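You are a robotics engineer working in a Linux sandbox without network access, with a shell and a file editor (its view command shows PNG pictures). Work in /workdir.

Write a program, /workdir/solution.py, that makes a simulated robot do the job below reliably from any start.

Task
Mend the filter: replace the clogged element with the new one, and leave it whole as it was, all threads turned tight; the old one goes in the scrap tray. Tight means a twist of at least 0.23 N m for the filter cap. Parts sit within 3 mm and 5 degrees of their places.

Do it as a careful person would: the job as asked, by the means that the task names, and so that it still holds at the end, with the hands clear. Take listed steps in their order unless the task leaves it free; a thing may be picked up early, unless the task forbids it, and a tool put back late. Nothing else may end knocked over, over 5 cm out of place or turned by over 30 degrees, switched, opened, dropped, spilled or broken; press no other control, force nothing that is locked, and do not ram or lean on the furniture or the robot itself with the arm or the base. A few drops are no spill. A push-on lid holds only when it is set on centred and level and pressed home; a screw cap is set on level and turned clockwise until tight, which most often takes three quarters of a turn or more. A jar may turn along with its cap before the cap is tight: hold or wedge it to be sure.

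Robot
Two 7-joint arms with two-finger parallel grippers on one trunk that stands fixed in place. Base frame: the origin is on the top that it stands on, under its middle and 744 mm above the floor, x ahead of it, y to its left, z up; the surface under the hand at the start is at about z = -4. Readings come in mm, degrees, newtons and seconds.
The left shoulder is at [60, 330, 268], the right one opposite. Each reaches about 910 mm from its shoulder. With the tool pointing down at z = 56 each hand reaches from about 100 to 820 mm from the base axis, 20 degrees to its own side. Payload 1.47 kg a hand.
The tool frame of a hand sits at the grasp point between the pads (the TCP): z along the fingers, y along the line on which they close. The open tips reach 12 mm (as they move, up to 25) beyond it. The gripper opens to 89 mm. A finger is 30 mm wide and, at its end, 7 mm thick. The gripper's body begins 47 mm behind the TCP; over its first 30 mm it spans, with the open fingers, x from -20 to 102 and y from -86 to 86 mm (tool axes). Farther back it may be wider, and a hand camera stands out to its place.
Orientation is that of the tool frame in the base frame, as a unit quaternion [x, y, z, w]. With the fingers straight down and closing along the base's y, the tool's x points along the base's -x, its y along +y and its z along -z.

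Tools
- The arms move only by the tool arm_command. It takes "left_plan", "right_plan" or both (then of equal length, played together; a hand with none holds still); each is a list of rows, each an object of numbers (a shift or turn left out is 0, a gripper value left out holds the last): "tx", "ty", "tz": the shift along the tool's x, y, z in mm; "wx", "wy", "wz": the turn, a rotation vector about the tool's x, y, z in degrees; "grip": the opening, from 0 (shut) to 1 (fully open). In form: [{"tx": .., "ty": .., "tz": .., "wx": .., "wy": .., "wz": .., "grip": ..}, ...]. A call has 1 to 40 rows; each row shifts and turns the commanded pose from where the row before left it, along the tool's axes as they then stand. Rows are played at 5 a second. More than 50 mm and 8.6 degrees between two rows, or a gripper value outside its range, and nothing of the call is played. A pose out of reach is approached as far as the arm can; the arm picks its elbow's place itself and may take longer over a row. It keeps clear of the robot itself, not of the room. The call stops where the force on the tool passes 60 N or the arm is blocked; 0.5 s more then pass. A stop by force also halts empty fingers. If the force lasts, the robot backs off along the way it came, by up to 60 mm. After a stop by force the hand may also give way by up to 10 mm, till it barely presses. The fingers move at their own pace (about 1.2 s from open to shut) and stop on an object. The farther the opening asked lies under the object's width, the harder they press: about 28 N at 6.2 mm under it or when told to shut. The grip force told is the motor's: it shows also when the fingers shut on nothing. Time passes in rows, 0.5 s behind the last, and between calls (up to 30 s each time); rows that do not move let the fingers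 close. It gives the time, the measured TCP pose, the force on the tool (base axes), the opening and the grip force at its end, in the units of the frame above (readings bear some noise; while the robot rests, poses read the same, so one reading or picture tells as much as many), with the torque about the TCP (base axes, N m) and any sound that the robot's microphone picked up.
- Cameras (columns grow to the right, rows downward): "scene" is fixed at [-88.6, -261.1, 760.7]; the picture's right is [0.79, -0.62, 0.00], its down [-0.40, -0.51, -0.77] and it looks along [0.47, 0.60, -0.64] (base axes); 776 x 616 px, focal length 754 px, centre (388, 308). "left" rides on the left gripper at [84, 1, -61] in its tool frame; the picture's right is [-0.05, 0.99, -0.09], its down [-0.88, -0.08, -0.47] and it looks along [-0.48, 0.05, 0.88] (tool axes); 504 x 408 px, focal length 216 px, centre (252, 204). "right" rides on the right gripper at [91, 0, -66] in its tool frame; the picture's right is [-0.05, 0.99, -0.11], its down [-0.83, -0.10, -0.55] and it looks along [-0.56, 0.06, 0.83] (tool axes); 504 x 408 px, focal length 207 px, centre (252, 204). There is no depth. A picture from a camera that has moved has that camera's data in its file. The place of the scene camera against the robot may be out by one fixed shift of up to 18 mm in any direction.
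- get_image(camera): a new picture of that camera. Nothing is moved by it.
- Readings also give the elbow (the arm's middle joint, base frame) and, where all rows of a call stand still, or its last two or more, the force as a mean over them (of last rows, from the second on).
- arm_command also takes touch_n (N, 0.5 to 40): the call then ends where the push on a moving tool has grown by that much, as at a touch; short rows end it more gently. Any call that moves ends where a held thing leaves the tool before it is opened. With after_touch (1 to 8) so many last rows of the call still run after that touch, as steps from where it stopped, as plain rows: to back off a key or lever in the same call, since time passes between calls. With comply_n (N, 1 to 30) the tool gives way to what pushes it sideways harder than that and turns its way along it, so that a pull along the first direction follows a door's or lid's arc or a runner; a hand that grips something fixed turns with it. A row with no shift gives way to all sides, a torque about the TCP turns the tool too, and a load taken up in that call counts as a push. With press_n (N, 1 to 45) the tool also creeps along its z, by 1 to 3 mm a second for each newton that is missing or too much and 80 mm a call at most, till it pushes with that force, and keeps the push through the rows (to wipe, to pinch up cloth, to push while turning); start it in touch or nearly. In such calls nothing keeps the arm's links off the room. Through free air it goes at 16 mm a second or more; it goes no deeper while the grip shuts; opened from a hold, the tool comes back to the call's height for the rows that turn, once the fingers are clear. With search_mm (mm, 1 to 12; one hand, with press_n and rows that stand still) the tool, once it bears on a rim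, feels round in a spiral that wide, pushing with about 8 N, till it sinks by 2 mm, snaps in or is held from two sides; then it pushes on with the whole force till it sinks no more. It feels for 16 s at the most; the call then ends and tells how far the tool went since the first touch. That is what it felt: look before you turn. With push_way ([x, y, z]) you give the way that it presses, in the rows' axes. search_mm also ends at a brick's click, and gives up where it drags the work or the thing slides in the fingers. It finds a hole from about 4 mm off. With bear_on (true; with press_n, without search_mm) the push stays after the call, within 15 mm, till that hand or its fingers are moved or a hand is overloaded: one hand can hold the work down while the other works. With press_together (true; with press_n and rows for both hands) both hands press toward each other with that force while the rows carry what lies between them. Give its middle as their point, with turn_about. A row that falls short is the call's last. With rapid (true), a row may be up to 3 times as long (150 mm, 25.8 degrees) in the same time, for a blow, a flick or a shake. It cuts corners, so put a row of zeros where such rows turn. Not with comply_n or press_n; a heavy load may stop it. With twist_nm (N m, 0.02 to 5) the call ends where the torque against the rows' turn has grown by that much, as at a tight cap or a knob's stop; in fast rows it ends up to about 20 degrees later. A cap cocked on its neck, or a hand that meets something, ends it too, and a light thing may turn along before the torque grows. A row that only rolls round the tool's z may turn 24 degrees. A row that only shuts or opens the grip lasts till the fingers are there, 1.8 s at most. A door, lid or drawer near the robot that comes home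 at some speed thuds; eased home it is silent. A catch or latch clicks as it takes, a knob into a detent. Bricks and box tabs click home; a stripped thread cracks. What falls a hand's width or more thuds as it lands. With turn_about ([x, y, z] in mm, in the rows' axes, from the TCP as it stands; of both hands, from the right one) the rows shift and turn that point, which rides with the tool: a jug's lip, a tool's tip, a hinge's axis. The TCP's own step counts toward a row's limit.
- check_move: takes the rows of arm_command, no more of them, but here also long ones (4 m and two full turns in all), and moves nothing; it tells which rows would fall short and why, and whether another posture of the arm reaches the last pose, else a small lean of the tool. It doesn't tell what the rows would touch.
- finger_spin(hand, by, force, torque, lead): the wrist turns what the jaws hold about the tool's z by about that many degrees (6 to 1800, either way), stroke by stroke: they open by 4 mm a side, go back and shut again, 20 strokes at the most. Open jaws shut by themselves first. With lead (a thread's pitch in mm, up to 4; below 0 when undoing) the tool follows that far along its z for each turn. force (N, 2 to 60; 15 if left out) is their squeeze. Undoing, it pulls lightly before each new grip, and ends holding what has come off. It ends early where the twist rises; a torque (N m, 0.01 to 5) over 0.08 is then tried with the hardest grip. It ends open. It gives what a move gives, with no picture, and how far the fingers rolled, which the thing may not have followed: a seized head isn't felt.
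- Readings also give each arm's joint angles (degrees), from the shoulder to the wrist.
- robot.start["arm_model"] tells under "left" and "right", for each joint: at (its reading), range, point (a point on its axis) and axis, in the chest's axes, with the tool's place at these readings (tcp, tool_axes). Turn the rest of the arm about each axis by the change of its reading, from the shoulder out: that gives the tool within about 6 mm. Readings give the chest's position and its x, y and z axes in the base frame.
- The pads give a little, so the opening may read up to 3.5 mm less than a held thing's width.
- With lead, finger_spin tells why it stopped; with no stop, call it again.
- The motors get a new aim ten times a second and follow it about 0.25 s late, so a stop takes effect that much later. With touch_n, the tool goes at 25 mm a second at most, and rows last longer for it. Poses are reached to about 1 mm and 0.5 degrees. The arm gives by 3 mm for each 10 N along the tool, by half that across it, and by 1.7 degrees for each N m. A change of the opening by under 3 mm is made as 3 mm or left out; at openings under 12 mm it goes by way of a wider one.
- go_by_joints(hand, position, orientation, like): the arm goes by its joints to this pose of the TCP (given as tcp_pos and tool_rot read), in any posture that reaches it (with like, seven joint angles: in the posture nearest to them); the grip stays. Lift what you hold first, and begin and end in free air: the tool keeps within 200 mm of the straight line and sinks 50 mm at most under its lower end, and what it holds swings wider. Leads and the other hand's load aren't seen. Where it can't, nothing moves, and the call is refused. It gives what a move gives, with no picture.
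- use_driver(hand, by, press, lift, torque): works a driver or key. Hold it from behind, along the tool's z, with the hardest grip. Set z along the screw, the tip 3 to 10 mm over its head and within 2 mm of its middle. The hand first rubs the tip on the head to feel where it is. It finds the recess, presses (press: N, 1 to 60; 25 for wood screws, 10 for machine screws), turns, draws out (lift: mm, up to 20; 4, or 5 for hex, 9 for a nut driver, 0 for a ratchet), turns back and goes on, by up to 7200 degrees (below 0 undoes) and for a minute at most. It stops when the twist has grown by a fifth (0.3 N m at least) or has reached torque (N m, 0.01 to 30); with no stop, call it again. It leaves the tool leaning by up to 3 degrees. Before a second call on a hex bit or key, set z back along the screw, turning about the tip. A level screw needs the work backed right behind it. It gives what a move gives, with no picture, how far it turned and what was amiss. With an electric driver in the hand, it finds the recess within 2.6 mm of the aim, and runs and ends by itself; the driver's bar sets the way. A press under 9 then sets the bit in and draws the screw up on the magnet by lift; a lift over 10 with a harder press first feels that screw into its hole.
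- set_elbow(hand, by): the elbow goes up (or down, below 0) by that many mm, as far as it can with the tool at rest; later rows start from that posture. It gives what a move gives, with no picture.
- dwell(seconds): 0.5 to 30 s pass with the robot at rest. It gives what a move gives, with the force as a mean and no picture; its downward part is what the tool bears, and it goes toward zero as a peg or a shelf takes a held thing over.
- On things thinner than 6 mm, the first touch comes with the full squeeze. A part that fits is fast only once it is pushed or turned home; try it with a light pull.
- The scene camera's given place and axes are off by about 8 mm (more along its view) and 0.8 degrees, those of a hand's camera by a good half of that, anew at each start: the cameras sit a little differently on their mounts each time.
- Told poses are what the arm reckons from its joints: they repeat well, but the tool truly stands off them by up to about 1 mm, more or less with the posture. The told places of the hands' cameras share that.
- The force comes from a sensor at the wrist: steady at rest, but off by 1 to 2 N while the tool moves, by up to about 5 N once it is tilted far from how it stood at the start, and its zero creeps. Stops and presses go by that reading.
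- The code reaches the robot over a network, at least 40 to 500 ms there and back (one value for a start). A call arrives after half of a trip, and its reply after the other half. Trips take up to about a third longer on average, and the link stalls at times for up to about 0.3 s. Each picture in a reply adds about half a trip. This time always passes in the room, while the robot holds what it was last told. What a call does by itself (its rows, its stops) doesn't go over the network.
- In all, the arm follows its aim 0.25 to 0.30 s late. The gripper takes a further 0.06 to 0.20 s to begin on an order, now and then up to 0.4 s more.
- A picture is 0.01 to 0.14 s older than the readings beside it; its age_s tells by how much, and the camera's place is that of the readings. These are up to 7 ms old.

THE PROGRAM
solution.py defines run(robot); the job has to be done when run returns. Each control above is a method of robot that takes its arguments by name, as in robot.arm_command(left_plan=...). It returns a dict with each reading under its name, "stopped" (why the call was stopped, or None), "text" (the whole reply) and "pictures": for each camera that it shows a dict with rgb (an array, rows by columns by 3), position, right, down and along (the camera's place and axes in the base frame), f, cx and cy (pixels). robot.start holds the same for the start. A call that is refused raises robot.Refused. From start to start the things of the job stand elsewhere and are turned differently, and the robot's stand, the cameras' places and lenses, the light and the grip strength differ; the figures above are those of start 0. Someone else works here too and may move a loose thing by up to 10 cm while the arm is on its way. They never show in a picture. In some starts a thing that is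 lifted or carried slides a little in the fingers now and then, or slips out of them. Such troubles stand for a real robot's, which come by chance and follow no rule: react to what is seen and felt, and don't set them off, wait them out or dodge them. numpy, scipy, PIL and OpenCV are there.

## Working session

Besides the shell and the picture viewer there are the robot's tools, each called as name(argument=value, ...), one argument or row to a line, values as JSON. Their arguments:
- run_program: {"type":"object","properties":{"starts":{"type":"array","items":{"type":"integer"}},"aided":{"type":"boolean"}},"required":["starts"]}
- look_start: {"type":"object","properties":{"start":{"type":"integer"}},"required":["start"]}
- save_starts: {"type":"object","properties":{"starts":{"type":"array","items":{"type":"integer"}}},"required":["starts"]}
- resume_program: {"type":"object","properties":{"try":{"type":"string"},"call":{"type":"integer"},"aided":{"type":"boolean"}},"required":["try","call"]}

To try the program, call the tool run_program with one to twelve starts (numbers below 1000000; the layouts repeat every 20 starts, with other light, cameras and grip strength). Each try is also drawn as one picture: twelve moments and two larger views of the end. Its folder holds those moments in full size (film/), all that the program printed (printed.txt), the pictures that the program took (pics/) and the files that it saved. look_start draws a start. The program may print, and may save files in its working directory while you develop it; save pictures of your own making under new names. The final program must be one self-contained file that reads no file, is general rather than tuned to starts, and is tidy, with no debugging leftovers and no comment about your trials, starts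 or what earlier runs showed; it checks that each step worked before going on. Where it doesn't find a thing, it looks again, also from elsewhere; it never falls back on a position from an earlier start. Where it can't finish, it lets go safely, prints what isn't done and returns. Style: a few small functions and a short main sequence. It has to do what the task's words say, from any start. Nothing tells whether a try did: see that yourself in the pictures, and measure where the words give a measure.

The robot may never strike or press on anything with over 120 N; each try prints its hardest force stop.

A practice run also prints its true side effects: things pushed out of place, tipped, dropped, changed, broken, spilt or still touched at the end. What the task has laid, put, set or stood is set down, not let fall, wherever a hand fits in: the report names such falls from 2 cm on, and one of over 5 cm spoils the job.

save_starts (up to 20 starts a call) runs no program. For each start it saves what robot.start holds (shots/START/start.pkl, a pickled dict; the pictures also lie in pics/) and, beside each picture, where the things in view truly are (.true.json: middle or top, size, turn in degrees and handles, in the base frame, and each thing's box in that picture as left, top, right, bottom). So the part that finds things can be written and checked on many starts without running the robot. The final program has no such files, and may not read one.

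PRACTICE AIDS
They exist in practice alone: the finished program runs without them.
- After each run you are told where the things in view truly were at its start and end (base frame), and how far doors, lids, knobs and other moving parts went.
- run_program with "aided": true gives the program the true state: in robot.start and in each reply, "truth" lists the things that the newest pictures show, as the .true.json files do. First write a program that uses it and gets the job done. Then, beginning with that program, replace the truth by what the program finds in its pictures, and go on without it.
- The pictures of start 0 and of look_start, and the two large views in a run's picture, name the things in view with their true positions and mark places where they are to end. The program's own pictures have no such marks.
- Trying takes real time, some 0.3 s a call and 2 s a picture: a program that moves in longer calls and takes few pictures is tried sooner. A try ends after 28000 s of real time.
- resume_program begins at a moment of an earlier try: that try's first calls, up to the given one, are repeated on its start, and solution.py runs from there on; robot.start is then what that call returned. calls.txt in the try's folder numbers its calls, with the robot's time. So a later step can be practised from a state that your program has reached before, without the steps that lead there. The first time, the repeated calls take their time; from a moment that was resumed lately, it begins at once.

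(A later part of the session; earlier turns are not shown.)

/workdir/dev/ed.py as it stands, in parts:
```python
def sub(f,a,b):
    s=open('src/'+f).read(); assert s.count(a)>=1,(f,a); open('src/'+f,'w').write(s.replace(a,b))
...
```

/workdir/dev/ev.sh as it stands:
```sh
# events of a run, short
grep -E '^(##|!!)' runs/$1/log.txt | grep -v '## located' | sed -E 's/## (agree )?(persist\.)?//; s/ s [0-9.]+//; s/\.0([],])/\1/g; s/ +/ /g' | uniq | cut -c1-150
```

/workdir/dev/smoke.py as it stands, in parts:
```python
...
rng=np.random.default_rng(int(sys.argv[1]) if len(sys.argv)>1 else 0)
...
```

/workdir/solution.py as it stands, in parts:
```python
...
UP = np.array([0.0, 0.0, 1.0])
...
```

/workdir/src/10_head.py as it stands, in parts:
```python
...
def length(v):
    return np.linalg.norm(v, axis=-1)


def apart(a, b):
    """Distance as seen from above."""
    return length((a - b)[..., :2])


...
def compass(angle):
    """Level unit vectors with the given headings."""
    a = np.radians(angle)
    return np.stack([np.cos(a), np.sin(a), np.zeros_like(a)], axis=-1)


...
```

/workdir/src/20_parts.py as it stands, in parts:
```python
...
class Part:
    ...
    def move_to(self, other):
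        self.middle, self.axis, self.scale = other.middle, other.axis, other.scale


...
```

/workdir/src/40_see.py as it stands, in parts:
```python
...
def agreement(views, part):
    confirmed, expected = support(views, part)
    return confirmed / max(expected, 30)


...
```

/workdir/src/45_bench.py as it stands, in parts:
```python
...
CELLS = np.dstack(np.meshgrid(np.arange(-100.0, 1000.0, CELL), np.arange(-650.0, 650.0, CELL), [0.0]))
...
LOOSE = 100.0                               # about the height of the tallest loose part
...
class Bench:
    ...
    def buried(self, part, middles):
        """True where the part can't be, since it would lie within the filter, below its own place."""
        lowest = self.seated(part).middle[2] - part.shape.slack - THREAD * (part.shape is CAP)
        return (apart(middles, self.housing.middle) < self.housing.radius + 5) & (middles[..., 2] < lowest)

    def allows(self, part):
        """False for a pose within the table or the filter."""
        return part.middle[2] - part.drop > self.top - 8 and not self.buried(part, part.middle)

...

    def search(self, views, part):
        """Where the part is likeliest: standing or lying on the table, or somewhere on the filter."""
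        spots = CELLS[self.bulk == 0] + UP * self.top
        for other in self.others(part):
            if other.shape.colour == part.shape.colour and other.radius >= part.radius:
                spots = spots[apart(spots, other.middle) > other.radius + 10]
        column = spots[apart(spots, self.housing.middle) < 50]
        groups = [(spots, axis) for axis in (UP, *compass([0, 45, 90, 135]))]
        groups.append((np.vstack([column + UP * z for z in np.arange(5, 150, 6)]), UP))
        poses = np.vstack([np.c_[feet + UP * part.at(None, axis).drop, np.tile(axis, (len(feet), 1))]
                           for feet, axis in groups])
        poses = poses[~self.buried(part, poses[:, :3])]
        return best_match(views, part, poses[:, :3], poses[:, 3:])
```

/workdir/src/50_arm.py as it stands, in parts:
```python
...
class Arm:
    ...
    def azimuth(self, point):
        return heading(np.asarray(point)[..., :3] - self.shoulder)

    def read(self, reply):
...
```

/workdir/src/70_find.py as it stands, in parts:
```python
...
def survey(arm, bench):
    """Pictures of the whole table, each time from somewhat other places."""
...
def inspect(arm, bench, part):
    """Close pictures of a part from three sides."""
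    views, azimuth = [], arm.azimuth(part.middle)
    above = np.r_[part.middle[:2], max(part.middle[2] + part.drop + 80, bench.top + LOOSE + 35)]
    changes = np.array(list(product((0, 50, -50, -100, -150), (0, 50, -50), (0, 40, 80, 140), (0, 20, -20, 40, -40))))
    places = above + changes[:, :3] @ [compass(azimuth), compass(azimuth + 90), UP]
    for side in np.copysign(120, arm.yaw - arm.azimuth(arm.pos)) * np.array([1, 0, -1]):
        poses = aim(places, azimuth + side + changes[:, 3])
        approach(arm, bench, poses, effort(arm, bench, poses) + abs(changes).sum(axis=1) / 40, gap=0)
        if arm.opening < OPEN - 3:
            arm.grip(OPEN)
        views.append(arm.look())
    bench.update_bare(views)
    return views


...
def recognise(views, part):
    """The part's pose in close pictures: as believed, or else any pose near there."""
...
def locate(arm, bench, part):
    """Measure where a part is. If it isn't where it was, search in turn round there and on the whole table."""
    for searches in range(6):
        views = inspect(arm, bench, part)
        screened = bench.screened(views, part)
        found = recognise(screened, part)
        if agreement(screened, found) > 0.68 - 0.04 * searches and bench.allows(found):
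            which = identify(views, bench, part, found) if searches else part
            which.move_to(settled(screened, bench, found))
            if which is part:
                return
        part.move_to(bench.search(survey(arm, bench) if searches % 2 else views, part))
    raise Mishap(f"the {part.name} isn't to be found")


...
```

```bash
cd /workdir && cat src/80_handle.py src/90_run.py
```

```text
# ---------------------------------------------------------------- handling the parts

def grasp(part, yaw, lean=0.0, bank=0.0, shift=0.0):
    """The hand pose that takes an element by the end next to the hand, and a disc or a head with the finger tips."""
    height, reach, upright = part.pinch[0], tip_reach(part.width), wrap(lean + part.pitch(yaw))
    if part.shape is ELEMENT:
        height += np.clip(np.clip(30 * np.cos(np.radians(upright)), -20, 20) + shift, -28, 28)
    if part.shape is ELEMENT or 10 < height < part.shape.body:
        return aim(part.point(height), yaw, lean, bank, [0, 0, reach - 12])
    flat = upright if part.tilt < 135 else wrap(upright, 180)
    return aim(part.point(height), yaw, lean, bank, [-12 * np.clip(flat / 15, -1, 1), 0, reach - 3.5])


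def grasps(arm, part, leans=LEANS):
    """All hand poses whose fingers close across the part's axis."""
    azimuth, lying = arm.azimuth(part.middle), abs(part.tilt - 90) < 25
    yaws = [*YAWS] if length(part.axis[:2]) < 0.1 else wrap(heading(part.axis) - azimuth + np.array([0, 180]))
    banks = (0, -18, 18) if lying else (0,)
    shifts = (0, -28, 28) if lying and part.shape is ELEMENT else (0,)
    return [grasp(part, azimuth + yaw, *way) for yaw in yaws if abs(yaw) < 160 for way in product(leans, banks, shifts)]


def handy_places(arm, bench, near, margin):
    """Free places on the table, the nearest and easiest to reach first."""
    places = bench.free_places(margin)
    if not len(places):
        raise Mishap("there is no free place on the table")
    costs = strain(arm, aim(places + 40 * UP, arm.azimuth(places))) + apart(places, near) / 150
    return places[np.argsort(costs)]


def close_on(arm, bench, part, pose):
    """Come down round the part and shut the fingers on it."""
    arm.grip(part.gape)
    above = aim(pose[:3] + 6 * UP, *pose[3:], offset=12 * UP)
    arm.go(above, step=5, touch_n=5) or arm.go(pose, step=3, touch_n=5)
    if length(arm.pos - pose[:3]) > 2.5:
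        bench.snags.append(pose)
        arm.rise(20)
        raise Mishap(f"the hand met something on its way to the {part.name}")
    if not arm.grips(part):
        raise Mishap(f"the {part.name} isn't between the fingers")


def clumsiness(part, pose):
    """A cost for a grasp that leaves the part lying, lets it swing, or has the fingers meet the table or the cap."""
    hold = Hold.of(part, pose)
    fingers = np.vstack(gripper_boxes(part.width)[:2]) - hold.middle
    ends = (attitude(*pose[3:]), part.drop), (attitude(0, hold.upright - hold.tilt_left), part.rest(hold.tilt_left))
    too_deep = sum(max(-rot.apply(fingers)[:, 2].min() - height, 0) for rot, height in ends)
    swing = (part.shape is ELEMENT) * (hold.middle[0] / 18) ** 2
    wrong_end = part.shape is CAP and (abs(hold.upright) > 95) != (part.tilt > 110)
    wrong_end |= part.shape is ELEMENT and hold.middle[2] < 5
    return abs(hold.tilt_left) / 10 + too_deep + swing + 100 * wrong_end


def pick(arm, bench, part, target):
    """Take a part so that it can be stood upright, and so that the arm reaches the target with it."""
    poses = grasps(arm, part)
    costs = effort(arm, bench, poses, part.gape, part) + [clumsiness(part, pose) for pose in poses]
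    if target and part.tilt < 1:
        there = {lean: effort(arm, bench, grasps(arm, target, [lean]), part.width + 14, target).min() for lean in LEANS}
        costs += [there[lean] for *_, lean in poses]
    close_on(arm, bench, part, approach(arm, bench, poses, costs))
    arm.take(part)


def check_hold(arm, strict=False):
    """See that the part hasn't slid far in the fingers, or if strict, at all; returns the picture without the part."""
    hold = arm.hold
    if not arm.holds():
        raise Mishap(f"the {hold.part.name} slipped out")
    view = arm.look()
    believed = hold.placed(view.tcp, view.rot)
    slides = product((0, -5, 5), range(-5, 30 if hold.part.shape is ELEMENT else 10, 5), (0, -15, 15))
    seen = best_fit([view], [Hold(hold.part, hold.middle + [x, 0, z], hold.upright + turn).placed(view.tcp, view.rot)
                             for x, z, turn in slides])
    upright = wrap(arm.lean + seen.pitch(arm.yaw))
    shift, turn = length(seen.middle - believed.middle), abs(wrap(upright - hold.upright))
    pixels = length(view.project(seen.middle) - view.project(believed.middle))
    moved = (shift > 4 or turn > 5 or pixels > 3) if strict else (shift > 10 or turn > 12)
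    if moved and agreement([view], seen) > max(0.45, agreement([view], believed) + 0.15):
        arm.hold = Hold(hold.part, view.rot.inv().apply(seen.middle - view.tcp) * [1, 0, 1], upright, hold.doubts)
        raise Mishap(f"the {hold.part.name} slid in the fingers")
    return view.cover([believed.surface(2)])


def lower(arm, pose):
    """Lower the held part toward a pose till it rests; returns how far above the pose that was."""
    if not arm.go(raised(pose, 20), step=5, touch_n=6):
        if apart(arm.pose, pose) > 0.7:
            arm.go(raised(pose, 20))
        if not arm.go(raised(pose, -50), step=1, touch_n=7):
            raise Mishap(f"the {arm.hold.part.name} found no rest")
    return arm.pos[2] - pose[2]


def release(arm):
    part = arm.hold.part
    part.move_to(arm.hold.placed(arm.pos, arm.rot))
    arm.hold = None
    arm.grip(arm.opening + 14)
    arm.go(aim(arm.pos + 20 * UP, *arm.pose[3:], offset=20 * UP), step=8)


def set_down(arm, bench, pose):
    if lower(arm, pose) > 8 + 17 * arm.hold.doubts:
        bench.snags.append(pose)
        raise Mishap(f"something is in the way of the {arm.hold.part.name}")
    release(arm)


def set_aside(arm, bench):
    """Set the held part on a free place, as upright as it can be; if it lies over, with room to turn it further."""
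    def poses(lean):
        return np.array([aim(place + UP * part.rest(tilt), arm.azimuth(place) + yaw, lean, offset=hold.middle)
                         for place in places for yaw in YAWS])

    hold = arm.hold
    part, tilt = hold.part, hold.tilt_left
    places = handy_places(arm, bench, arm.pos, part.radius + 40)
    places = places[:900:9] if tilt or abs(hold.upright) > 25 else places[:150:3]
    now, later = poses(hold.upright - tilt), [poses(min(LEANS)), poses(max(LEANS))] if tilt else []
    costs = sum(effort(arm, bench, some, part.gape) for some in (now, *later)) + apart(now, arm.pose) / 200
    pose = approach(arm, bench, now, costs)
    check_hold(arm)
    set_down(arm, bench, pose)


def carry_to(arm, bench, target):
    """Bring the held part upright over its target; returns the hand's pose there."""
    hold = arm.hold
    poses = [aim(target.middle, arm.azimuth(target.middle) + yaw, hold.upright, offset=hold.middle) for yaw in YAWS]
    return approach(arm, bench, poses, effort(arm, bench, poses, hold.part.width + 14, target))


def push_home(arm, pose):
    """Lower the held part onto its seat. If it catches, push a little harder, then feel round for the hole."""
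    gap, slack = lower(arm, pose), arm.hold.part.shape.slack
    for search in (False, True):
        if gap > slack - 1:
            if search:
                arm.play([{}] * 3, press_n=8, search_mm=4, push_way=arm.rot.inv().apply(-UP).tolist())
            arm.rise(-gap - 8, step=1, touch_n=12)
            gap = arm.pos[2] - pose[2]
    return abs(gap) < slack


def take_head(arm, bench, yaw):
    """Grip the head of the cap on the filter, with the wrist wound to one side."""
    pose = grasp(bench.cap, arm.azimuth(bench.cap.middle) + yaw)
    pose[:2] = bench.housing.middle[:2]
    if length(arm.pos - pose[:3]) > 5:
        return close_on(arm, bench, bench.cap, approach(arm, bench, [pose], [0]))
    arm.grip(bench.cap.gape)
    arm.roll(arm.yaw - pose[3])
    arm.go(pose)
    if not arm.grips(bench.cap):
        raise Mishap("the cap isn't between the fingers")


def turn_cap(arm, bench, by, step, twist):
    """Turn the gripped cap along its thread; true if the twist grew by this much."""
    start = arm.yaw
    stopped = arm.roll(by, step, PITCH, twist_nm=twist)
    bench.cap.middle = bench.cap.middle + UP * PITCH * (arm.yaw - start) / 360
    return stopped


def unscrew(arm, bench):
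    """Turn the cap stroke by stroke till it follows a light pull; ends holding it.

    If it catches at the thread's start, a quarter turn forward frees it.
    """
    for _ in range(10):
        take_head(arm, bench, -120)
        if not turn_cap(arm, bench, -240, 20, 0.6):
            start = arm.pos
            if not arm.rise(10, step=2, touch_n=8):
                bench.cap.middle = bench.cap.middle + arm.pos - start
                return arm.take(bench.cap)
        elif bench.cap.middle[2] > bench.seated(bench.cap).middle[2] - THREAD / 2:
            take_head(arm, bench, -30)
            turn_cap(arm, bench, 90, 10, 0.2)
    raise Mishap("the cap doesn't come off")


def tighten(arm, bench):
    """Turn the cap down till it begins to bind, then slowly on; true if it reaches the closing twist."""
    for _ in range(8):
        take_head(arm, bench, 120)
        if turn_cap(arm, bench, 240, 12, 0.12):
            take_head(arm, bench, 120)
            for _ in range(25):
                if turn_cap(arm, bench, 8, 0.5, max(TIGHT - max(arm.twist, 0), 0.05)):
                    return True
    return False


# ---------------------------------------------------------------- the steps
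# A step is called again and again till it answers DONE, or BACK to have the step before it checked.

DONE, BACK = 1, -1


def park_left_arm(arm, bench):
    """Lift the left hand and swing it out to its own side, with the elbow away from the work."""
    arm.robot.arm_command(left_plan=[{"tz": -20}] * 3)
    place = [295, 737, 400] + RANDOM.uniform(-10, 10, 3)
    reply = arm.robot.go_by_joints(hand="left", position=place.tolist(), orientation=attitude(180).as_quat().tolist(),
                                   like=[-150, 0, 90, 90, 0, 90, 120])
    if length(reply["left_tcp_pos"] - place) < 50:
        return DONE


def take_stock(arm, bench):
    """Find the table, the filter, the new element and the tray."""
    arm.camera.error = np.zeros(6)
    views = survey(arm, bench)
    bench.chart(views)
    middles = CELLS[bench.bulk == 0] + UP * (bench.top + CAP.seat - THREAD + CAP.body / 2)
    bench.set_filter(best_match(views, bench.cap, middles, UP, loose=False))
    bench.new.move_to(bench.search(views, bench.new))
    bench.top = feel(arm, bench, handy_places(arm, bench, bench.cap.middle, 70)[0])
    measure_filter(arm, bench)
    bench.chart(views)
    bench.new.move_to(bench.search(views, bench.new))
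    return DONE


def take_off(arm, bench, part):
    """Take a part off the filter and stand it on the table."""
    if not arm.hold:
        locate(arm, bench, part)
        if part.tilt < 1 and abs(part.point(0)[2] - bench.top) < 3:
            return DONE
        if part is bench.cap and part.tilt < 1 and apart(part.middle, bench.housing.middle) < 4:
            unscrew(arm, bench)
        else:
            pick(arm, bench, part, None)
    set_aside(arm, bench)


def scrap(arm, bench, part):
    """Stand a part in the scrap tray."""
    def target():
        return part.at(bench.tray[0] + UP * part.half)

    if not arm.hold:
        locate(arm, bench, part)
        if tray_depth(part.surface(), *bench.tray).min() > 0 and not part.fell:
            return DONE
        pick(arm, bench, part, target())
    if arm.hold.doubts:
        return set_aside(arm, bench)
    planned = target()
    pose = carry_to(arm, bench, planned)
    if not bench.find_tray([check_hold(arm)]):
        set_aside(arm, bench)
        bench.find_tray(survey(arm, bench))
    elif apart(target().middle, planned.middle) < 20:
        set_down(arm, bench, pose)


def install(arm, bench, part):
    """Set a part on its seat in the filter."""
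    target = bench.seated(part)
    if not arm.hold:
        locate(arm, bench, part)
        if part.tilt < 1 and all(abs(part.middle - target.middle) < [2, 2, part.shape.slack]) and not part.fell:
            return DONE
        if bench.shaken and apart(part.middle, target.middle) > 70:
            return BACK
        pick(arm, bench, part, target)
    if arm.hold.doubts:
        return set_aside(arm, bench)
    pose = carry_to(arm, bench, target)
    check_hold(arm, strict=True)
    if not push_home(arm, pose):
        raise Mishap(f"the {part.name} didn't go home")
    release(arm)


def screw_on(arm, bench):
    """Tighten the cap and feel that it is as far down as it was; if not, take it off again."""
    tight = tighten(arm, bench)
    arm.grip(bench.cap.gape)
    arm.rise(40)
    if tight and feel(arm, bench, bench.cap.point(CAP.height)) < bench.closed + 1:
        return DONE
    print("Trying again: the cap didn't run down its thread")
    bench.shaken = True
    locate(arm, bench, bench.cap)
    unscrew(arm, bench)
    arm.hold.doubts += 1
    return BACK


def withdraw(arm, bench):
    """Set down what is held, on a free place or else straight below, and lift the open hand clear."""
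    if arm.hold:
        with suppress(Mishap):
            set_aside(arm, bench)
    if arm.hold:
        arm.rise(bench.top - arm.pos[2], step=5, touch_n=6)
        release(arm)
    recentre(arm, bench)
    arm.grip(OPEN)
    return DONE


# ---------------------------------------------------------------- the job

def regain(arm, bench):
    """After a mishap: expect a lost part under the hand, doubt a held one, and free empty fingers."""
    if arm.hold and arm.holds():
        arm.hold.doubts += 1
        return
    if arm.hold:
        part, arm.hold = arm.hold.part, None
        on_table = part.at(np.r_[arm.pos[:2], bench.top + part.half])
        part.move_to(on_table if apart(arm.pos, bench.housing.middle) > 60 else bench.seated(part))
        part.fell = part is not bench.cap
    arm.grip(arm.opening + 14)


def work(arm, bench, steps):
    """Go through the steps, starting anew after each mishap; returns those that stay undone."""
    done, deadline, troubles = 0, arm.time + 400 * len(steps), Counter()
    for _ in range(15 * len(steps)):
        if done == len(steps) or arm.time > deadline or troubles[done] > 15:
            break
        _, step, *parts = steps[done]
        try:
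            answer = step(arm, bench, *parts)
            done += answer or 0
            bench.shaken &= answer != DONE
        except (Mishap, ValueError, arm.robot.Refused) as trouble:
            print(f"Trying again: {trouble}")
            troubles[done] += 1
            bench.shaken = True
            with suppress(Mishap):
                regain(arm, bench)
    return [step[0] for step in steps[done:]]


def run(robot):
    arm, bench = Arm(robot), Bench()
    undone = work(arm, bench, [
        ("move the left arm aside", park_left_arm),
        ("find the filter, the new element and the tray", take_stock),
        ("take off the cap", take_off, bench.cap),
        ("take off the retainer", take_off, bench.retainer),
        ("take off the strainer", take_off, bench.strainer),
        ("put the clogged element in the scrap tray", scrap, bench.old),
        ("fit the new element", install, bench.new),
        ("refit the strainer", install, bench.strainer),
        ("refit the retainer", install, bench.retainer),
        ("set the cap on", install, bench.cap),
        ("screw the cap tight", screw_on)])
    undone += work(arm, bench, [("lift the hand clear", withdraw)])
    print("Not done: " + "; ".join(undone) if undone else "The filter is mended.")
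```

```bash
cd /workdir && python - <<'EOF'
exec(open('dev/ed.py').read())
sub('70_find.py','''    views, azimuth = [], arm.azimuth(part.middle)
    above = np.r_[part.middle[:2], max(part.middle[2] + part.drop + 80, bench.top + LOOSE + 35)]
''','''    views, azimuth = [], arm.azimuth(part.middle)
    above = arm.shoulder + compass(azimuth) * np.clip(apart(part.middle, arm.shoulder), 170, 720)
    above[2] = max(part.middle[2] + part.drop + 80, bench.top + LOOSE + 35)
''')
sub('70_find.py','''    for searches in range(6):
        views = inspect(arm, bench, part)
        screened = bench.screened(views, part)
        found = recognise(screened, part)
        if agreement(screened, found) > 0.68 - 0.04 * searches and bench.allows(found):
''','''    misses = []
    for searches in range(8):
        views = inspect(arm, bench, part)
        screened = bench.screened(views, part)
        found = recognise(screened, part)
        score = agreement(screened, found) * bench.allows(found)
        if score > 0.62 - 0.02 * searches:
''')
sub('70_find.py','''                return
        part.move_to(bench.search(survey(arm, bench) if searches % 2 else views, part))
''','''                return
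        elif searches and score < 0.4:
            misses.append(part.middle)
        part.move_to(bench.search(survey(arm, bench) if searches % 2 else views, part, misses))
''')
sub('45_bench.py','''    def search(self, views, part):
        """Where the part is likeliest: standing or lying on the table, or somewhere on the filter."""
        spots = CELLS[self.bulk == 0] + UP * self.top
''','''    def search(self, views, part, misses=()):
        """Where else than at the misses the part is likeliest: standing or lying on the table, or on the filter."""
        spots = CELLS[self.bulk == 0] + UP * self.top
''')
sub('45_bench.py','''        poses = poses[~self.buried(part, poses[:, :3])]
''','''        poses = poses[~self.buried(part, poses[:, :3])]
        for miss in misses:
            poses = poses[length(poses[:, :3] - miss) > 20]
''')
EOF
cat dev/mk.sh; cat dev/scen.py; cat dev/slip.py; timeout 550 python dev/smoke.py 1 2>&1 | tail -20
```

```text
cd /workdir; cat src/*.py dev/hook.py "$@" > solution.py && python -c "import solution"; rm -f log.txt; python -m pyflakes solution.py 2>/dev/null | head; date
SEED, WHEN, MAXN, PSLIP = 5, (0.6, 5.0), 4, 0.6

# random slips while a part is lifted or carried
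_S = {'rng': None, 'at': None, 'n': 0}
_take = Arm.take
def _take2(self, part):
    _take(self, part)
    if _S['rng'] is None: _S['rng'] = np.random.default_rng(int(abs(self.camera.place[0]) * 1e4) + SEED)
    r = _S['rng']
    _S['at'] = r.uniform(*WHEN) if not self.hold.doubts and _S['n'] < MAXN and r.random() < PSLIP else None
Arm.take = _take2
_play = Arm.play
def _play2(self, rows, **guard):
    if self.hold and _S['at'] is not None and 'approach' in _where() and len(rows) <= 40:
        k = int(_S['at'] / 0.2)
        if k < len(rows):
            _S['at'] = None; _S['n'] += 1
            rows = [dict(r) for r in rows[:max(k, 0) + 3]]; rows[max(k, 0)]['grip'] = min((self.opening + 14) / OPEN, 1)
            self.read(self.robot.arm_command(right_plan=rows))
            log('!! INJECT slip', self.hold.part.name, self.pos)
            raise Mishap('injected slip of the ' + self.hold.part.name)
        _S['at'] -= 0.2 * len(rows) + 0.3
    return _play(self, rows, **guard)
Arm.play = _play2
_regain = regain
def regain(arm, bench):
    _S['m'] = _S.get('m', 0) + 1
    if _S['m'] - _S['n'] > 9 or arm.time > 2600: raise RuntimeError('dev abort')
    _regain(arm, bench)
_locate = locate
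def locate(*a):
    try: return _locate(*a)
    except Mishap as e:
        if 'to be found' in str(e): _S['m'] = _S.get('m', 0) + 4
        raise
Trying again: the retainer slipped out
Trying again: the strainer slipped out
Trying again: the clogged element slipped out
Trying again: the clogged element slipped out
Trying again: the clogged element slipped out
Trying again: the clogged element slipped out
Trying again: the clogged element slipped out
Trying again: the clogged element isn't between the fingers
Trying again: the clogged element slipped out
Trying again: the clogged element slipped out
Trying again: the clogged element slipped out
Trying again: the clogged element isn't between the fingers
Trying again: the clogged element slipped out
Trying again: the clogged element slipped out
Trying again: the clogged element slipped out
Trying again: the clogged element slipped out
Trying again: the clogged element slipped out
Trying again: the clogged element slipped out
Not done: put the clogged element in the scrap tray; fit the new element; refit the strainer; refit the retainer; set the cap on; screw the cap tight
579 calls
```

```bash
cd /workdir && timeout 550 python dev/smoke.py 2 2>&1 | tail -5; bash dev/mk.sh dev/scen.py dev/slip.py
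```

```text
Trying again: the clogged element slipped out
Trying again: the clogged element slipped out
Trying again: the clogged element slipped out
Not done: put the clogged element in the scrap tray; fit the new element; refit the strainer; refit the retainer; set the cap on; screw the cap tight
558 calls
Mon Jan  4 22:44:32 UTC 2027
```

```bash
cd /workdir && cat dev/smoke.py; cat dev/hook.py
```

```text
# crude fake robot: only meant to run through the code paths
exec(open('/workdir/dev/off.py').read())
import builtins, symtable
def names(t):
    for s in t.get_symbols():
        if s.is_global() and s.is_referenced() and s.get_name() not in globals() and not hasattr(builtins,s.get_name()): print('UNDEFINED',s.get_name(),t.get_name())
    for c in t.get_children(): names(c)
names(symtable.symtable(src,'s','exec'))
D='/workdir/runs/015_start2'; PS=[load(f) for f in sorted(glob.glob(D+'/*.pkl'))[:14]]
rng=np.random.default_rng(int(sys.argv[1]) if len(sys.argv)>1 else 0)
def frames():
    f=sys._getframe(1); out={}
    while f: out.setdefault(f.f_code.co_name,f.f_locals); f=f.f_back
    return out
class Fake:
    class Refused(Exception): pass
    def __init__(s):
        s.start=load(D+'/start.pk'); s.r=dict(s.start); s.cam=camera_of(D); s.k=0; s.n=0
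        s.p=np.array(s.r['right_tcp_pos']); s.R=Rotation.from_quat(s.r['right_tool_rot']); s.yaw=180
    def out(s,stop=None):
        s.n+=1; j=[0,0,0,90,0,60,heading(s.p-[60,-330,0])-s.yaw]
        s.r.update({'right_tcp_pos':list(s.p),'right_tool_rot':s.R.as_quat(),'stopped':stop,'right_joint angles':j,'text':'every row is in reach'}); return dict(s.r)
    def check_move(s,right_plan): assert len(right_plan)<=40; return s.out()
    def dwell(s,seconds): return s.out()
    def go_by_joints(s,hand,position,orientation,like=None):
        s.r["left_tcp_pos"]=position
        if hand=='right': s.p=np.array(position); s.R=Rotation.from_quat(orientation); s.yaw=like[0]-like[6]
        return s.out()
    def arm_command(s,right_plan=[{}],**g):
        F=frames(); assert 0<len(right_plan)<=40
        for i,r in enumerate(right_plan):
            t=np.array([r.get(k,0) for k in('tx','ty','tz')],float); w=np.array([r.get(k,0) for k in('wx','wy','wz')],float)
            assert length(t)<=50 and (length(w)<=8.6 or length(w)<=24 and not w[:2].any())
            s.p=s.p+s.R.apply(t); s.R=s.R*Rotation.from_rotvec(w,degrees=True); s.yaw+=wrap(heading(s.R.apply([0,1,0]))+90-s.yaw)
            if 'grip' in r:
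                assert 0<=r['grip']<=1
                s.r['right_gripper_width']=F['grips']['part'].width*(rng.random()>.08) if 'grips' in F else r['grip']*89
            if 'touch_n' in g and 'feel' in F and s.p[2]<24.3+(-5 if apart(s.p,np.array([240,88,0]))>40 else 166.7 if 'take_stock' in F else 164): return s.out('asked')
            if 'touch_n' in g and 'lower' in F and s.p[2]<F['lower']['pose'][2]+1+5*(rng.random()<.08): return s.out('asked')
        return s.out('asked' if ('twist_nm' in g and g['twist_nm']<1 or 'unscrew' in F and 'rise' in F) and rng.random()<.5 else None)
    def get_image(s,camera):
        F=frames()
        if 'survey' in F: s.k+=1; p=PS[(s.k-1)%4]
        else:
            A=s.R.apply(s.cam.axes); p=dict(PS[13],position=s.p+s.R.apply(s.cam.place),right=A[0],down=A[1],along=A[2])
        return dict(s.out(),pictures={'right':p})
def over(name,g):
    f=globals()[name]; globals()[name]=lambda *a,**k: g(f(*a,**k),*a,**k)
_fit=fit
fit=lambda views,model,spread,reaches=0: (_fit(views,model,spread,(3,)),model(np.zeros(len(spread))))[1]
_bm=best_match
best_match=lambda views,part,m,a,loose=True: _bm(views,part,m,a,loose) if 'take_stock' in frames() and 'calibrate' not in frames() else part
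over('agreement',lambda r,*a: .9 if rng.random()>.08 or 'take_stock' in frames() else .1)
over('best_fit',lambda r,v,g,*a: g[0].at(g[0].middle,UP if rng.random()>.1 or g[0].shape is CAP else compass(40.)) if 'locate' in frames() else g[0])
_ft=Bench.find_tray
Bench.find_tray=lambda s,v: _ft(s,v) if len(v)==4 else rng.random()>.3
R=Fake(); run(R); print(R.n,'calls')

# ---- dev recorder
import pickle as _pk, sys as _sys, time as _time
_LOG = open('log.txt', 'w'); TRUTH = {}
np.set_printoptions(precision=2, suppress=True, linewidth=200)
_print = print
def log(*a): _print(*a, file=_LOG); _LOG.flush()
def _where():
    f = _sys._getframe(2); out = []
    while f and f.f_code.co_name != 'run':
        if f.f_code.co_name not in ('play', 'go', 'look', '<lambda>', '<listcomp>', 'wrapped', 'work', '_play2') and f.f_code.co_name not in out[-1:]: out.append(f.f_code.co_name)
        f = f.f_back
    return '.'.join(out[::-1][-3:])
class _Rec:
    def __init__(s, robot):
        s._r = robot; s.start = robot.start; s.Refused = robot.Refused; s.n = 0; s.last = robot.start; s._upd(robot.start)
        _pk.dump({k: v for k, v in robot.start.items()}, open('start.pk', 'wb'))
    def _upd(s, r):
        for o in r.get('truth', []): TRUTH[o['name']] = o
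    def __getattr__(s, name):
        def call(**k):
            r = getattr(s._r, name)(**k); s.n += 1; s._upd(r); w = _where()
            if name == 'get_image':
                p = dict(r['pictures'][k['camera']]); p.update(truth=dict(TRUTH), width=s.last['right_gripper_width'], side=k['camera'], tcp=np.array(s.last['right_tcp_pos']), rot=s.last['right_tool_rot'])
                _pk.dump(p, open(f'{s.n:03d}_{w}.pkl', 'wb')); log(s.n, w, 'PIC')
            elif name == 'check_move': log(s.n, w, 'CHECK', r['text'][:200].replace('\n', ' '))
            else:
                s.last = r
                extra = {k: str(v)[:150] for k, v in r.items() if not k.startswith(('left_', 'right_', 'chest', 'stopped in', 'right joints', 'left joints')) and k not in ('t', 'text', 'pictures', 'truth', 'stopped', 'arm_model')}
                log(s.n, w, 't', r['t'], r['right_tcp_pos'], 'F', r['right_force'], 'Tz', r['right_wrist_torque'][2], 'w', r['right_gripper_width'], r['right_gripper_force'], 'j', np.round(r['right_joint angles']).astype(int).tolist(), (r['stopped'] or '')[:60], extra or '')
            return r
        return call
_NAMES = {'cap': 'filter cap'}
def _true(part):
    for k, o in TRUTH.items():
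        if part.name in k and 'centre' in o: return o
def _say(tag, part, *more):
    o = _true(part)
    if part.middle is None: return log('##', tag, part.name, None)
    log('##', tag, part.name, 'foot', part.point(0), 'tilt %.1f s %.3f' % (part.tilt, part.scale), *more, '| true', o and (o['centre'][:2], o['foot_top_z'], o['tilt']))
def _wrap(name, after):
    f = globals()[name]
    def wrapped(*a, **k):
        r = f(*a, **k); after(r, *a); return r
    globals()[name] = wrapped
_wrap('agreement', lambda r, views, part: 'recognise' in _where() or _say('agree ' + _where(), part, 'A %.2f' % r))
_wrap('locate', lambda r, arm, bench, part: _say('located', part))
_wrap('take_stock', lambda r, arm, bench: (_say('stock', bench.cap, 'top', bench.top, 'cam', arm.camera.error), _say('stock', bench.new)))
_wrap('lower', lambda r, arm, pose: log('## lower', round(r, 2), arm.pos - pose[:3]))
_wrap('feel', lambda r, *a: log('## feel', round(r, 2)))
def _map(r, arm, bench, *a):
    h = bench.heights(); im = np.dstack([bench.bare * 120, bench.bare * 120 + np.sqrt(h) * 9 * (bench.bulk == 0), bench.bare * 120 + np.sqrt(h) * 7]).astype(np.uint8)
    cv2.imwrite(f'map{arm.robot.n:03d}.png', im)
_wrap('handy_places', _map)
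def print(*a): _print(*a); log('!!', *a)
_run = run
def run(robot):
    try: _run(_Rec(robot))
    except Exception as e:
        import traceback; log(traceback.format_exc()); _print('CRASH', repr(e)[:200])
_approach = approach
def approach(arm, bench, poses, costs, gap=25.0):
    if arm.hold:
        a = copy(arm); n = a.robot.n; a.robot = None
        try: _pk.dump(({**vars(a), 'hold': None, 'camera': None}, (arm.hold.part.name, arm.hold.middle, arm.hold.upright), {k: (dict(vars(v), shape=None) if isinstance(v, Part) else v) for k, v in vars(bench).items()}), open(f'st{n:03d}.pk', 'wb'))
        except Exception as e: log('nopickle', e)
    return _approach(arm, bench, poses, costs, gap)
```

```bash
cd /workdir && python - <<'EOF'
p='dev/smoke.py'; s=open(p).read()
s=s.replace("if 'grips' in F else r['grip']*89","if 'grips' in F else F['holds']['self'].hold.part.width*(rng.random()>.08) if 'holds' in F else r['grip']*89")
open(p,'w').write(s)
EOF
for s in 1 2 3; do timeout 180 python dev/smoke.py $s 2>&1 | tail -6; done; bash dev/mk.sh dev/scen.py dev/slip.py
```

```text
Trying again: the new element didn't go home
Trying again: the new element isn't to be found
Trying again: the new element isn't to be found
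Trying again: the cap isn't between the fingers
The filter is mended.
802 calls
Trying again: the new element didn't go home
The filter is mended.
597 calls
Trying again: the strainer isn't between the fingers
Trying again: the retainer isn't between the fingers
Trying again: the strainer isn't between the fingers
Trying again: the strainer isn't between the fingers
The filter is mended.
699 calls
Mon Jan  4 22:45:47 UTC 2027
```

run_program(
  starts=[140,141,142,143,144,145,146,147,148,149,150,171],
  aided=true,
)

```text
start 140: the program ran to its end; ended at 882 s after 486 calls; force stops 0; side effects: none; picture: runs/034_start140/film.png
truly, at the start (base frame, mm): new element middle [270.0, 303.0, 32.0], turned -62.0 degrees; filter cap middle [291.0, 160.0, 103.0], turned 177.0 degrees; diesel scrap top [379.0, 22.0, 0.0], turned -79.0 degrees; scrap tray middle [379.0, 22.0, 8.0], turned -79.0 degrees; leaflet middle [578.0, 255.0, 121.0], turned -94.0 degrees
truly, at the end (base frame, mm): new element middle [270.0, 303.0, 32.0], turned -62.0 degrees; retainer middle [560.0, -90.0, 2.0], turned 95.0 degrees; filter cap middle [140.0, 111.0, 42.0], turned -47.0 degrees; clogged element middle [290.0, 160.0, 72.0], turned -83.0 degrees; diesel scrap top [379.0, 23.0, 0.0], turned -79.0 degrees; scrap tray middle [379.0, 23.0, 8.0], turned -79.0 degrees
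Trying again: injected slip of the retainer
Trying again: the hand met something on its way to the retainer
Trying again: injected slip of the strainer
Trying again: the strainer isn't to be found
Trying again: the strainer isn't to be found
CRASH RuntimeError('dev abort')

start 141: the program ran to its end; ended at 1072 s after 535 calls; force stops 0; side effects: none; picture: runs/034_start141/film.png
truly, at the start (base frame, mm): new element middle [220.0, 249.0, 37.0], turned -85.0 degrees; filter cap middle [245.0, 57.0, 109.0], turned -93.0 degrees; diesel scrap top [258.0, -142.0, 3.0], turned -64.0 degrees; leaflet middle [534.0, -79.0, 135.0], turned -99.0 degrees; scrap tray middle [258.0, -142.0, 11.0], turned -64.0 degrees
truly, at the end (base frame, mm): new element middle [245.0, 57.0, 78.0], turned -37.0 degrees; filter cap middle [245.0, 57.0, 109.0], turned -58.0 degrees; clogged element middle [256.0, -140.0, 41.0], turned -113.0 degrees; diesel scrap top [259.0, -142.0, 3.0], turned -64.0 degrees; leaflet middle [534.0, -79.0, 135.0], turned -99.0 degrees; scrap tray middle [259.0, -142.0, 11.0], turned -64.0 degrees
Trying again: injected slip of the retainer
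Trying again: injected slip of the clogged element
Trying again: injected slip of the clogged element
Trying again: injected slip of the new element
The filter is mended.

start 142: the program ran to its end; ended at 1412 s after 655 calls; force stops 0; side effects: none; picture: runs/034_start142/film.png
truly, at the start (base frame, mm): new element middle [248.0, 217.0, 35.0], turned -62.0 degrees; filter cap middle [240.0, 88.0, 114.0], turned 160.0 degrees; diesel scrap top [170.0, -172.0, -2.0], turned -129.0 degrees; leaflet middle [549.0, -45.0, 122.0], turned -79.0 degrees; scrap tray middle [170.0, -172.0, 6.0], turned -129.0 degrees
truly, at the end (base frame, mm): new element middle [240.0, 89.0, 79.0], turned -67.0 degrees; filter cap middle [240.0, 88.0, 112.0], turned 70.0 degrees; clogged element middle [170.0, -176.0, 39.0], turned -124.0 degrees; diesel scrap top [171.0, -172.0, -2.0], turned -129.0 degrees; leaflet middle [553.0, -44.0, 122.0], turned -78.0 degrees; scrap tray middle [171.0, -172.0, 6.0], turned -129.0 degrees
Trying again: injected slip of the cap
Trying again: injected slip of the strainer
Trying again: injected slip of the clogged element
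Trying again: the arm fell short
Trying again: the arm fell short
Trying again: injected slip of the clogged element
The filter is mended.

start 143: the program ran to its end; ended at 1116 s after 611 calls; force stops 0; side effects: none; picture: runs/034_start143/film.png
truly, at the start (base frame, mm): new element middle [204.0, 47.0, 33.0], turned 153.0 degrees; filter cap middle [318.0, -91.0, 113.0], turned -129.0 degrees; diesel scrap top [164.0, -174.0, -5.0], turned -53.0 degrees; leaflet middle [545.0, -92.0, 120.0], turned -107.0 degrees
truly, at the end (base frame, mm): filter cap middle [318.0, -91.0, 110.0], turned 24.0 degrees; clogged element middle [165.0, -175.0, 36.0], turned -162.0 degrees; diesel scrap top [164.0, -174.0, -5.0], turned -53.0 degrees; leaflet middle [545.0, -92.0, 120.0], turned -107.0 degrees; scrap tray middle [164.0, -174.0, 3.0], turned -53.0 degrees
Trying again: injected slip of the retainer
Trying again: injected slip of the clogged element
Trying again: injected slip of the clogged element
Trying again: injected slip of the new element
The filter is mended.

start 144: the program ran to its end; ended at 973 s after 502 calls; force stops 0; side effects: none; picture: runs/034_start144/film.png
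truly, at the start (base frame, mm): new element middle [117.0, 116.0, 28.0], turned 55.0 degrees; filter cap middle [274.0, 120.0, 96.0], turned -86.0 degrees; diesel scrap top [135.0, -2.0, -3.0], turned -95.0 degrees; leaflet middle [491.0, 187.0, 130.0], turned -90.0 degrees
truly, at the end (base frame, mm): filter cap middle [274.0, 120.0, 96.0], turned 99.0 degrees; clogged element middle [130.0, 0.0, 33.0], turned -107.0 degrees; diesel scrap top [135.0, -1.0, -3.0], turned -95.0 degrees; leaflet middle [491.0, 187.0, 130.0], turned -90.0 degrees; scrap tray middle [135.0, -1.0, 6.0], turned -95.0 degrees
Trying again: injected slip of the cap
Trying again: injected slip of the strainer
Trying again: injected slip of the clogged element
Trying again: injected slip of the new element
The filter is mended.

start 145: the program ran to its end; ended at 1069 s after 616 calls; force stops 0; side effects: diesel strainer on the floor; picture: runs/034_start145/film.png
truly, at the start (base frame, mm): new element middle [352.0, 145.0, 32.0], turned -95.0 degrees; filter cap middle [311.0, 35.0, 102.0], turned -81.0 degrees; diesel scrap top [257.0, -143.0, -1.0], turned -96.0 degrees; leaflet middle [612.0, 63.0, 119.0], turned -68.0 degrees; scrap tray middle [257.0, -143.0, 8.0], turned -96.0 degrees
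truly, at the end (base frame, mm): new element middle [311.0, 35.0, 73.0], turned -114.0 degrees; retainer middle [441.0, -9.0, 1.0], turned -171.0 degrees; filter cap middle [240.0, 171.0, 42.0], turned 54.0 degrees; clogged element middle [256.0, -144.0, 36.0], turned -31.0 degrees; diesel scrap top [257.0, -143.0, -1.0], turned -96.0 degrees; leaflet middle [612.0, 63.0, 119.0], turned -68.0 degrees
Trying again: injected slip of the strainer
Trying again: injected slip of the clogged element
Trying again: injected slip of the strainer
Trying again: the strainer isn't to be found
Trying again: the strainer isn't to be found
CRASH RuntimeError('dev abort')

start 146: the program ran to its end; ended at 1027 s after 582 calls; force stops 0; side effects: none; picture: runs/034_start146/film.png
truly, at the start (base frame, mm): new element middle [233.0, 207.0, 38.0], turned 95.0 degrees; filter cap middle [178.0, 78.0, 112.0], turned -75.0 degrees; diesel scrap top [151.0, -142.0, 2.0], turned -101.0 degrees; leaflet middle [439.0, 210.0, 134.0], turned -76.0 degrees
truly, at the end (base frame, mm): new element middle [178.0, 79.0, 81.0], turned 91.0 degrees; filter cap middle [178.0, 78.0, 112.0], turned 89.0 degrees; clogged element middle [150.0, -146.0, 41.0], turned -82.0 degrees; diesel scrap top [152.0, -143.0, 2.0], turned -101.0 degrees; leaflet middle [439.0, 210.0, 134.0], turned -76.0 degrees; scrap tray middle [152.0, -143.0, 10.0], turned -101.0 degrees
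Trying again: injected slip of the cap
Trying again: injected slip of the retainer
Trying again: injected slip of the strainer
Trying again: injected slip of the new element
Trying again: the retainer slid in the fingers
Trying again: the retainer slid in the fingers
The filter is mended.

start 147: the program ran to its end; ended at 1054 s after 559 calls; force stops 0; side effects: none; picture: runs/034_start147/film.png
truly, at the start (base frame, mm): new element middle [291.0, 237.0, 36.0], turned -55.0 degrees; filter cap middle [293.0, 33.0, 113.0], turned -93.0 degrees; diesel scrap top [175.0, -171.0, 0.0], turned -69.0 degrees; leaflet middle [506.0, 109.0, 132.0], turned -91.0 degrees
truly, at the end (base frame, mm): new element middle [293.0, 34.0, 80.0], turned -77.0 degrees; filter cap middle [293.0, 33.0, 113.0], turned -133.0 degrees; clogged element middle [175.0, -170.0, 40.0], turned 56.0 degrees; diesel scrap top [175.0, -171.0, 0.0], turned -69.0 degrees; leaflet middle [506.0, 109.0, 132.0], turned -91.0 degrees; scrap tray middle [175.0, -171.0, 8.0], turned -69.0 degrees
Trying again: injected slip of the strainer
Trying again: injected slip of the clogged element
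Trying again: injected slip of the clogged element
Trying again: injected slip of the new element
The filter is mended.

start 148: the program ran to its end; ended at 2029 s after 953 calls; force stops 0; side effects: diesel lid on the floor; picture: runs/034_start148/film.png
truly, at the start (base frame, mm): new element middle [348.0, 191.0, 38.0], turned 57.0 degrees; filter cap middle [297.0, 18.0, 114.0], turned 95.0 degrees; diesel scrap top [239.0, -214.0, 4.0], turned -145.0 degrees; scrap tray middle [239.0, -214.0, 13.0], turned -145.0 degrees; leaflet middle [633.0, -14.0, 139.0], turned -104.0 degrees
truly, at the end (base frame, mm): new element middle [297.0, 18.0, 81.0], turned 51.0 degrees; strainer middle [297.0, 18.0, 123.0], turned -141.0 degrees; retainer middle [298.0, 18.0, 133.0], turned 93.0 degrees; filter cap middle [1192.0, -724.0, -692.0], turned -20.0 degrees; clogged element middle [235.0, -215.0, 43.0], turned -132.0 degrees; leaflet middle [638.0, -15.0, 139.0], turned -105.0 degrees
Trying again: injected slip of the cap
Trying again: injected slip of the clogged element
Trying again: stopped in row 7 (right hand): the held thing left the tool; the commanded pose is now the measured one
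Trying again: stopped in row 10 (right hand): the held thing left the tool; the commanded pose is now the measured one
Trying again: injected slip of the retainer
Trying again: stopped in row 4 (right hand): the held thing left the tool; the commanded pose is now the measured one
Trying again: injected slip of the cap
Trying again: the cap isn't to be found
Trying again: the cap isn't to be found
CRASH RuntimeError('dev abort')

start 149: the program ran to its end; ended at 913 s after 510 calls; force stops 0; side effects: none; picture: runs/034_start149/film.png
truly, at the start (base frame, mm): new element middle [291.0, 277.0, 32.0], turned -120.0 degrees; filter cap middle [258.0, 139.0, 106.0], turned -88.0 degrees; diesel scrap top [160.0, -12.0, -2.0], turned -104.0 degrees; leaflet middle [500.0, 159.0, 133.0], turned -92.0 degrees
truly, at the end (base frame, mm): new element middle [258.0, 140.0, 75.0], turned -82.0 degrees; filter cap middle [258.0, 139.0, 106.0], turned 80.0 degrees; clogged element middle [160.0, -9.0, 36.0], turned -60.0 degrees; diesel scrap top [160.0, -12.0, -2.0], turned -104.0 degrees; leaflet middle [500.0, 159.0, 133.0], turned -92.0 degrees; scrap tray middle [160.0, -12.0, 6.0], turned -104.0 degrees
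Trying again: injected slip of the cap
Trying again: injected slip of the strainer
Trying again: injected slip of the clogged element
Trying again: injected slip of the new element
The filter is mended.

start 150: the program ran to its end; ended at 1435 s after 669 calls; force stops 0; side effects: none; picture: runs/034_start150/film.png
truly, at the start (base frame, mm): new element middle [348.0, 116.0, 33.0], turned 95.0 degrees; filter cap middle [274.0, 22.0, 108.0], turned -88.0 degrees; diesel scrap top [255.0, -221.0, -2.0], turned -71.0 degrees; leaflet middle [582.0, -54.0, 137.0], turned -93.0 degrees; scrap tray middle [255.0, -221.0, 7.0], turned -71.0 degrees
truly, at the end (base frame, mm): new element middle [274.0, 23.0, 76.0], turned 87.0 degrees; filter cap middle [274.0, 22.0, 108.0], turned -168.0 degrees; clogged element middle [256.0, -220.0, 37.0], turned 134.0 degrees; diesel scrap top [255.0, -223.0, -2.0], turned -72.0 degrees; leaflet middle [582.0, -54.0, 137.0], turned -93.0 degrees; scrap tray middle [255.0, -223.0, 7.0], turned -72.0 degrees
Trying again: injected slip of the cap
Trying again: injected slip of the strainer
Trying again: injected slip of the clogged element
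Trying again: injected slip of the new element
The filter is mended.

start 171: the program ran to its end; ended at 539 s after 317 calls; force stops 0; side effects: the hand isn't clear of diesel strainer; picture: runs/034_start171/film.png
truly, at the start (base frame, mm): new element middle [418.0, -11.0, 33.0], turned 7.0 degrees; filter cap middle [535.0, 24.0, 107.0], turned 111.0 degrees; diesel scrap top [798.0, -21.0, -1.0], turned -35.0 degrees; leaflet middle [631.0, 284.0, 129.0], turned 5.0 degrees
truly, at the end (base frame, mm): new element middle [418.0, -11.0, 33.0], turned 7.0 degrees; strainer middle [535.0, 25.0, 117.0], turned 10.0 degrees; retainer middle [553.0, -21.0, 19.0], turned -125.0 degrees; filter cap middle [644.0, -108.0, 44.0], turned 90.0 degrees; clogged element middle [535.0, 25.0, 75.0], turned 5.0 degrees; diesel scrap top [798.0, -21.0, -1.0], turned -35.0 degrees; scrap tray middle [798.0, -21.0, 7.0], turned -35.0 degrees; leaflet middle [631.0, 284.0, 129.0], turned 5.0 degrees
Trying again: injected slip of the retainer
Trying again: the hand met something on its way to the retainer
Trying again: the hand met something on its way to the retainer
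Trying again: the hand met something on its way to the retainer
Trying again: the hand met something on its way to the retainer
Trying again: the hand met something on its way to the retainer
Trying again: the hand met something on its way to the retainer
Trying again: the hand met something on its way to the retainer
Trying again: the hand met something on its way to the retainer
Trying again: the hand met something on its way to the retainer
Trying again: the hand met something on its way to the retainer
CRASH RuntimeError('dev abort')
```

```bash
cd /workdir && cat dev/sv.sh; bash dev/sv.sh 034_start140 | cut -c1-220 | head -70
```

```text
bash dev/ev.sh $1 | sed -E 's/stopped in row ([0-9]+).*left the tool.*/SLIP \1/; s/(take_off|install|scrap)\.//; s/locate\.locate/locate/; s/ foot//; s/Trying again: //; s/([0-9])\.[0-9]+([] ])/\1\2/; s/([0-9])\.[0-9]+([] ])/\1\2/; s/([0-9])\.[0-9]+ ?\]/\1]/; s/true //; s/ element//' | cut -c1-125
feel -3.96
feel 149.54
take_stock.measure_filter cap [290 159 57] tilt 0.0 A 0.86 | ([291, 160], [57, 149], 0)
stock cap [290 159 57] tilt 0.0 top -3.9586398650021444 cam [ 2.49 4.66 -7.49 -0.05 0.23 -0.15] | ([291, 160], [57, 149], 0)
stock new [268 301 -2] tilt 3.2 | ([270, 303], [-4, 68], 0)
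locate cap [290 160 57] tilt 0.3 A 0.81 | ([291, 160], [57, 149], 0)
lower 0 [0 0.82 0]
locate cap [140 111 -3] tilt 0.1 A 0.86 | ([140, 111], [-4, 89], 0)
locate retainer [290 159 114] tilt 0.3 A 0.96 | ([291, 160], [115, 127], 0)
!! INJECT slip retainer [220 10 67]
!! injected slip of the retainer
locate retainer [186 8 8] tilt 177.1 A 0.89 | ([185, 8], [-4, 8], 180)
!! the hand met something on its way to the retainer
locate retainer [185 9 8] tilt 177.9 A 0.88 | ([185, 8], [-4, 8], 180)
set_aside.check_hold retainer [ 521 -151 52] tilt 74.1 A 0.76 | ([520, -149], [36, 77], 88)
set_aside.check_hold retainer [ 523 -154 57] tilt 90.0 A 0.63 | ([520, -149], [36, 77], 88)
lower -0 [ 0 -0.17 -0]
locate retainer [ 520 -156 12] tilt 91.3 A 0.83 | ([516, -151], [-10, 36], 90)
lower -0 [ 0 1.08 -0]
locate retainer [560 -90 -4] tilt 0.4 A 0.95 | ([560, -90], [-4, 8], 0)
locate strainer [290 160 103] tilt 0.2 A 0.91 | ([290, 160], [103, 119], 0)
!! INJECT slip strainer [261. 105 150]
!! injected slip of the strainer
locate strainer [246 114 -5] tilt 49.3 A 0.50 | ([199, -23], [-46, 18], 78)
locate strainer [271 306 10] tilt 53.1 A 0.54 | ([199, -22], [-46, 18], 78)
locate strainer [270 308 -8] tilt 70.9 A 0.53 | ([198, -21], [-46, 18], 78)
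locate strainer [692 -43 -12] tilt 74.0 A 0.07 | ([198, -21], [-46, 18], 78)
locate strainer [272 309 -12] tilt 29.7 A 0.58 | ([196, -18], [-46, 18], 78)
locate strainer [654 -19 2] tilt 11.8 A 0.05 | ([196, -18], [-46, 18], 78)
locate strainer [486 651 31] tilt 163.6 A 0.45 | ([195, -17], [-46, 18], 78)
locate strainer [727 160 4] tilt 72.9 A 0.07 | ([194, -15], [-46, 18], 78)
!! the strainer isn't to be found
locate strainer [ 810 -140 -14] tilt 131.8 A 0.31 | ([194, -14], [-46, 18], 78)
locate strainer [388 171 16] tilt 62.2 A 0.12 | ([193, -13], [-46, 18], 78)
locate strainer [269 316 -8] tilt 87.8 A 0.64 | ([192, -11], [-46, 18], 78)
locate strainer [694 -59 -4] tilt 21.0 A 0.04 | ([192, -11], [-46, 18], 78)
locate strainer [271 300 0] tilt 49.9 A 0.54 | ([191, -9], [-46, 18], 78)
locate strainer [701 -45 -17] tilt 66.2 A 0.07 | ([191, -9], [-46, 18], 78)
locate strainer [ 789 -162 -11] tilt 38.0 A 0.37 | ([190, -7], [-46, 18], 78)
locate strainer [271 306 6] tilt 59.0 A 0.56 | ([189, -5], [-46, 18], 78)
!! the strainer isn't to be found
```

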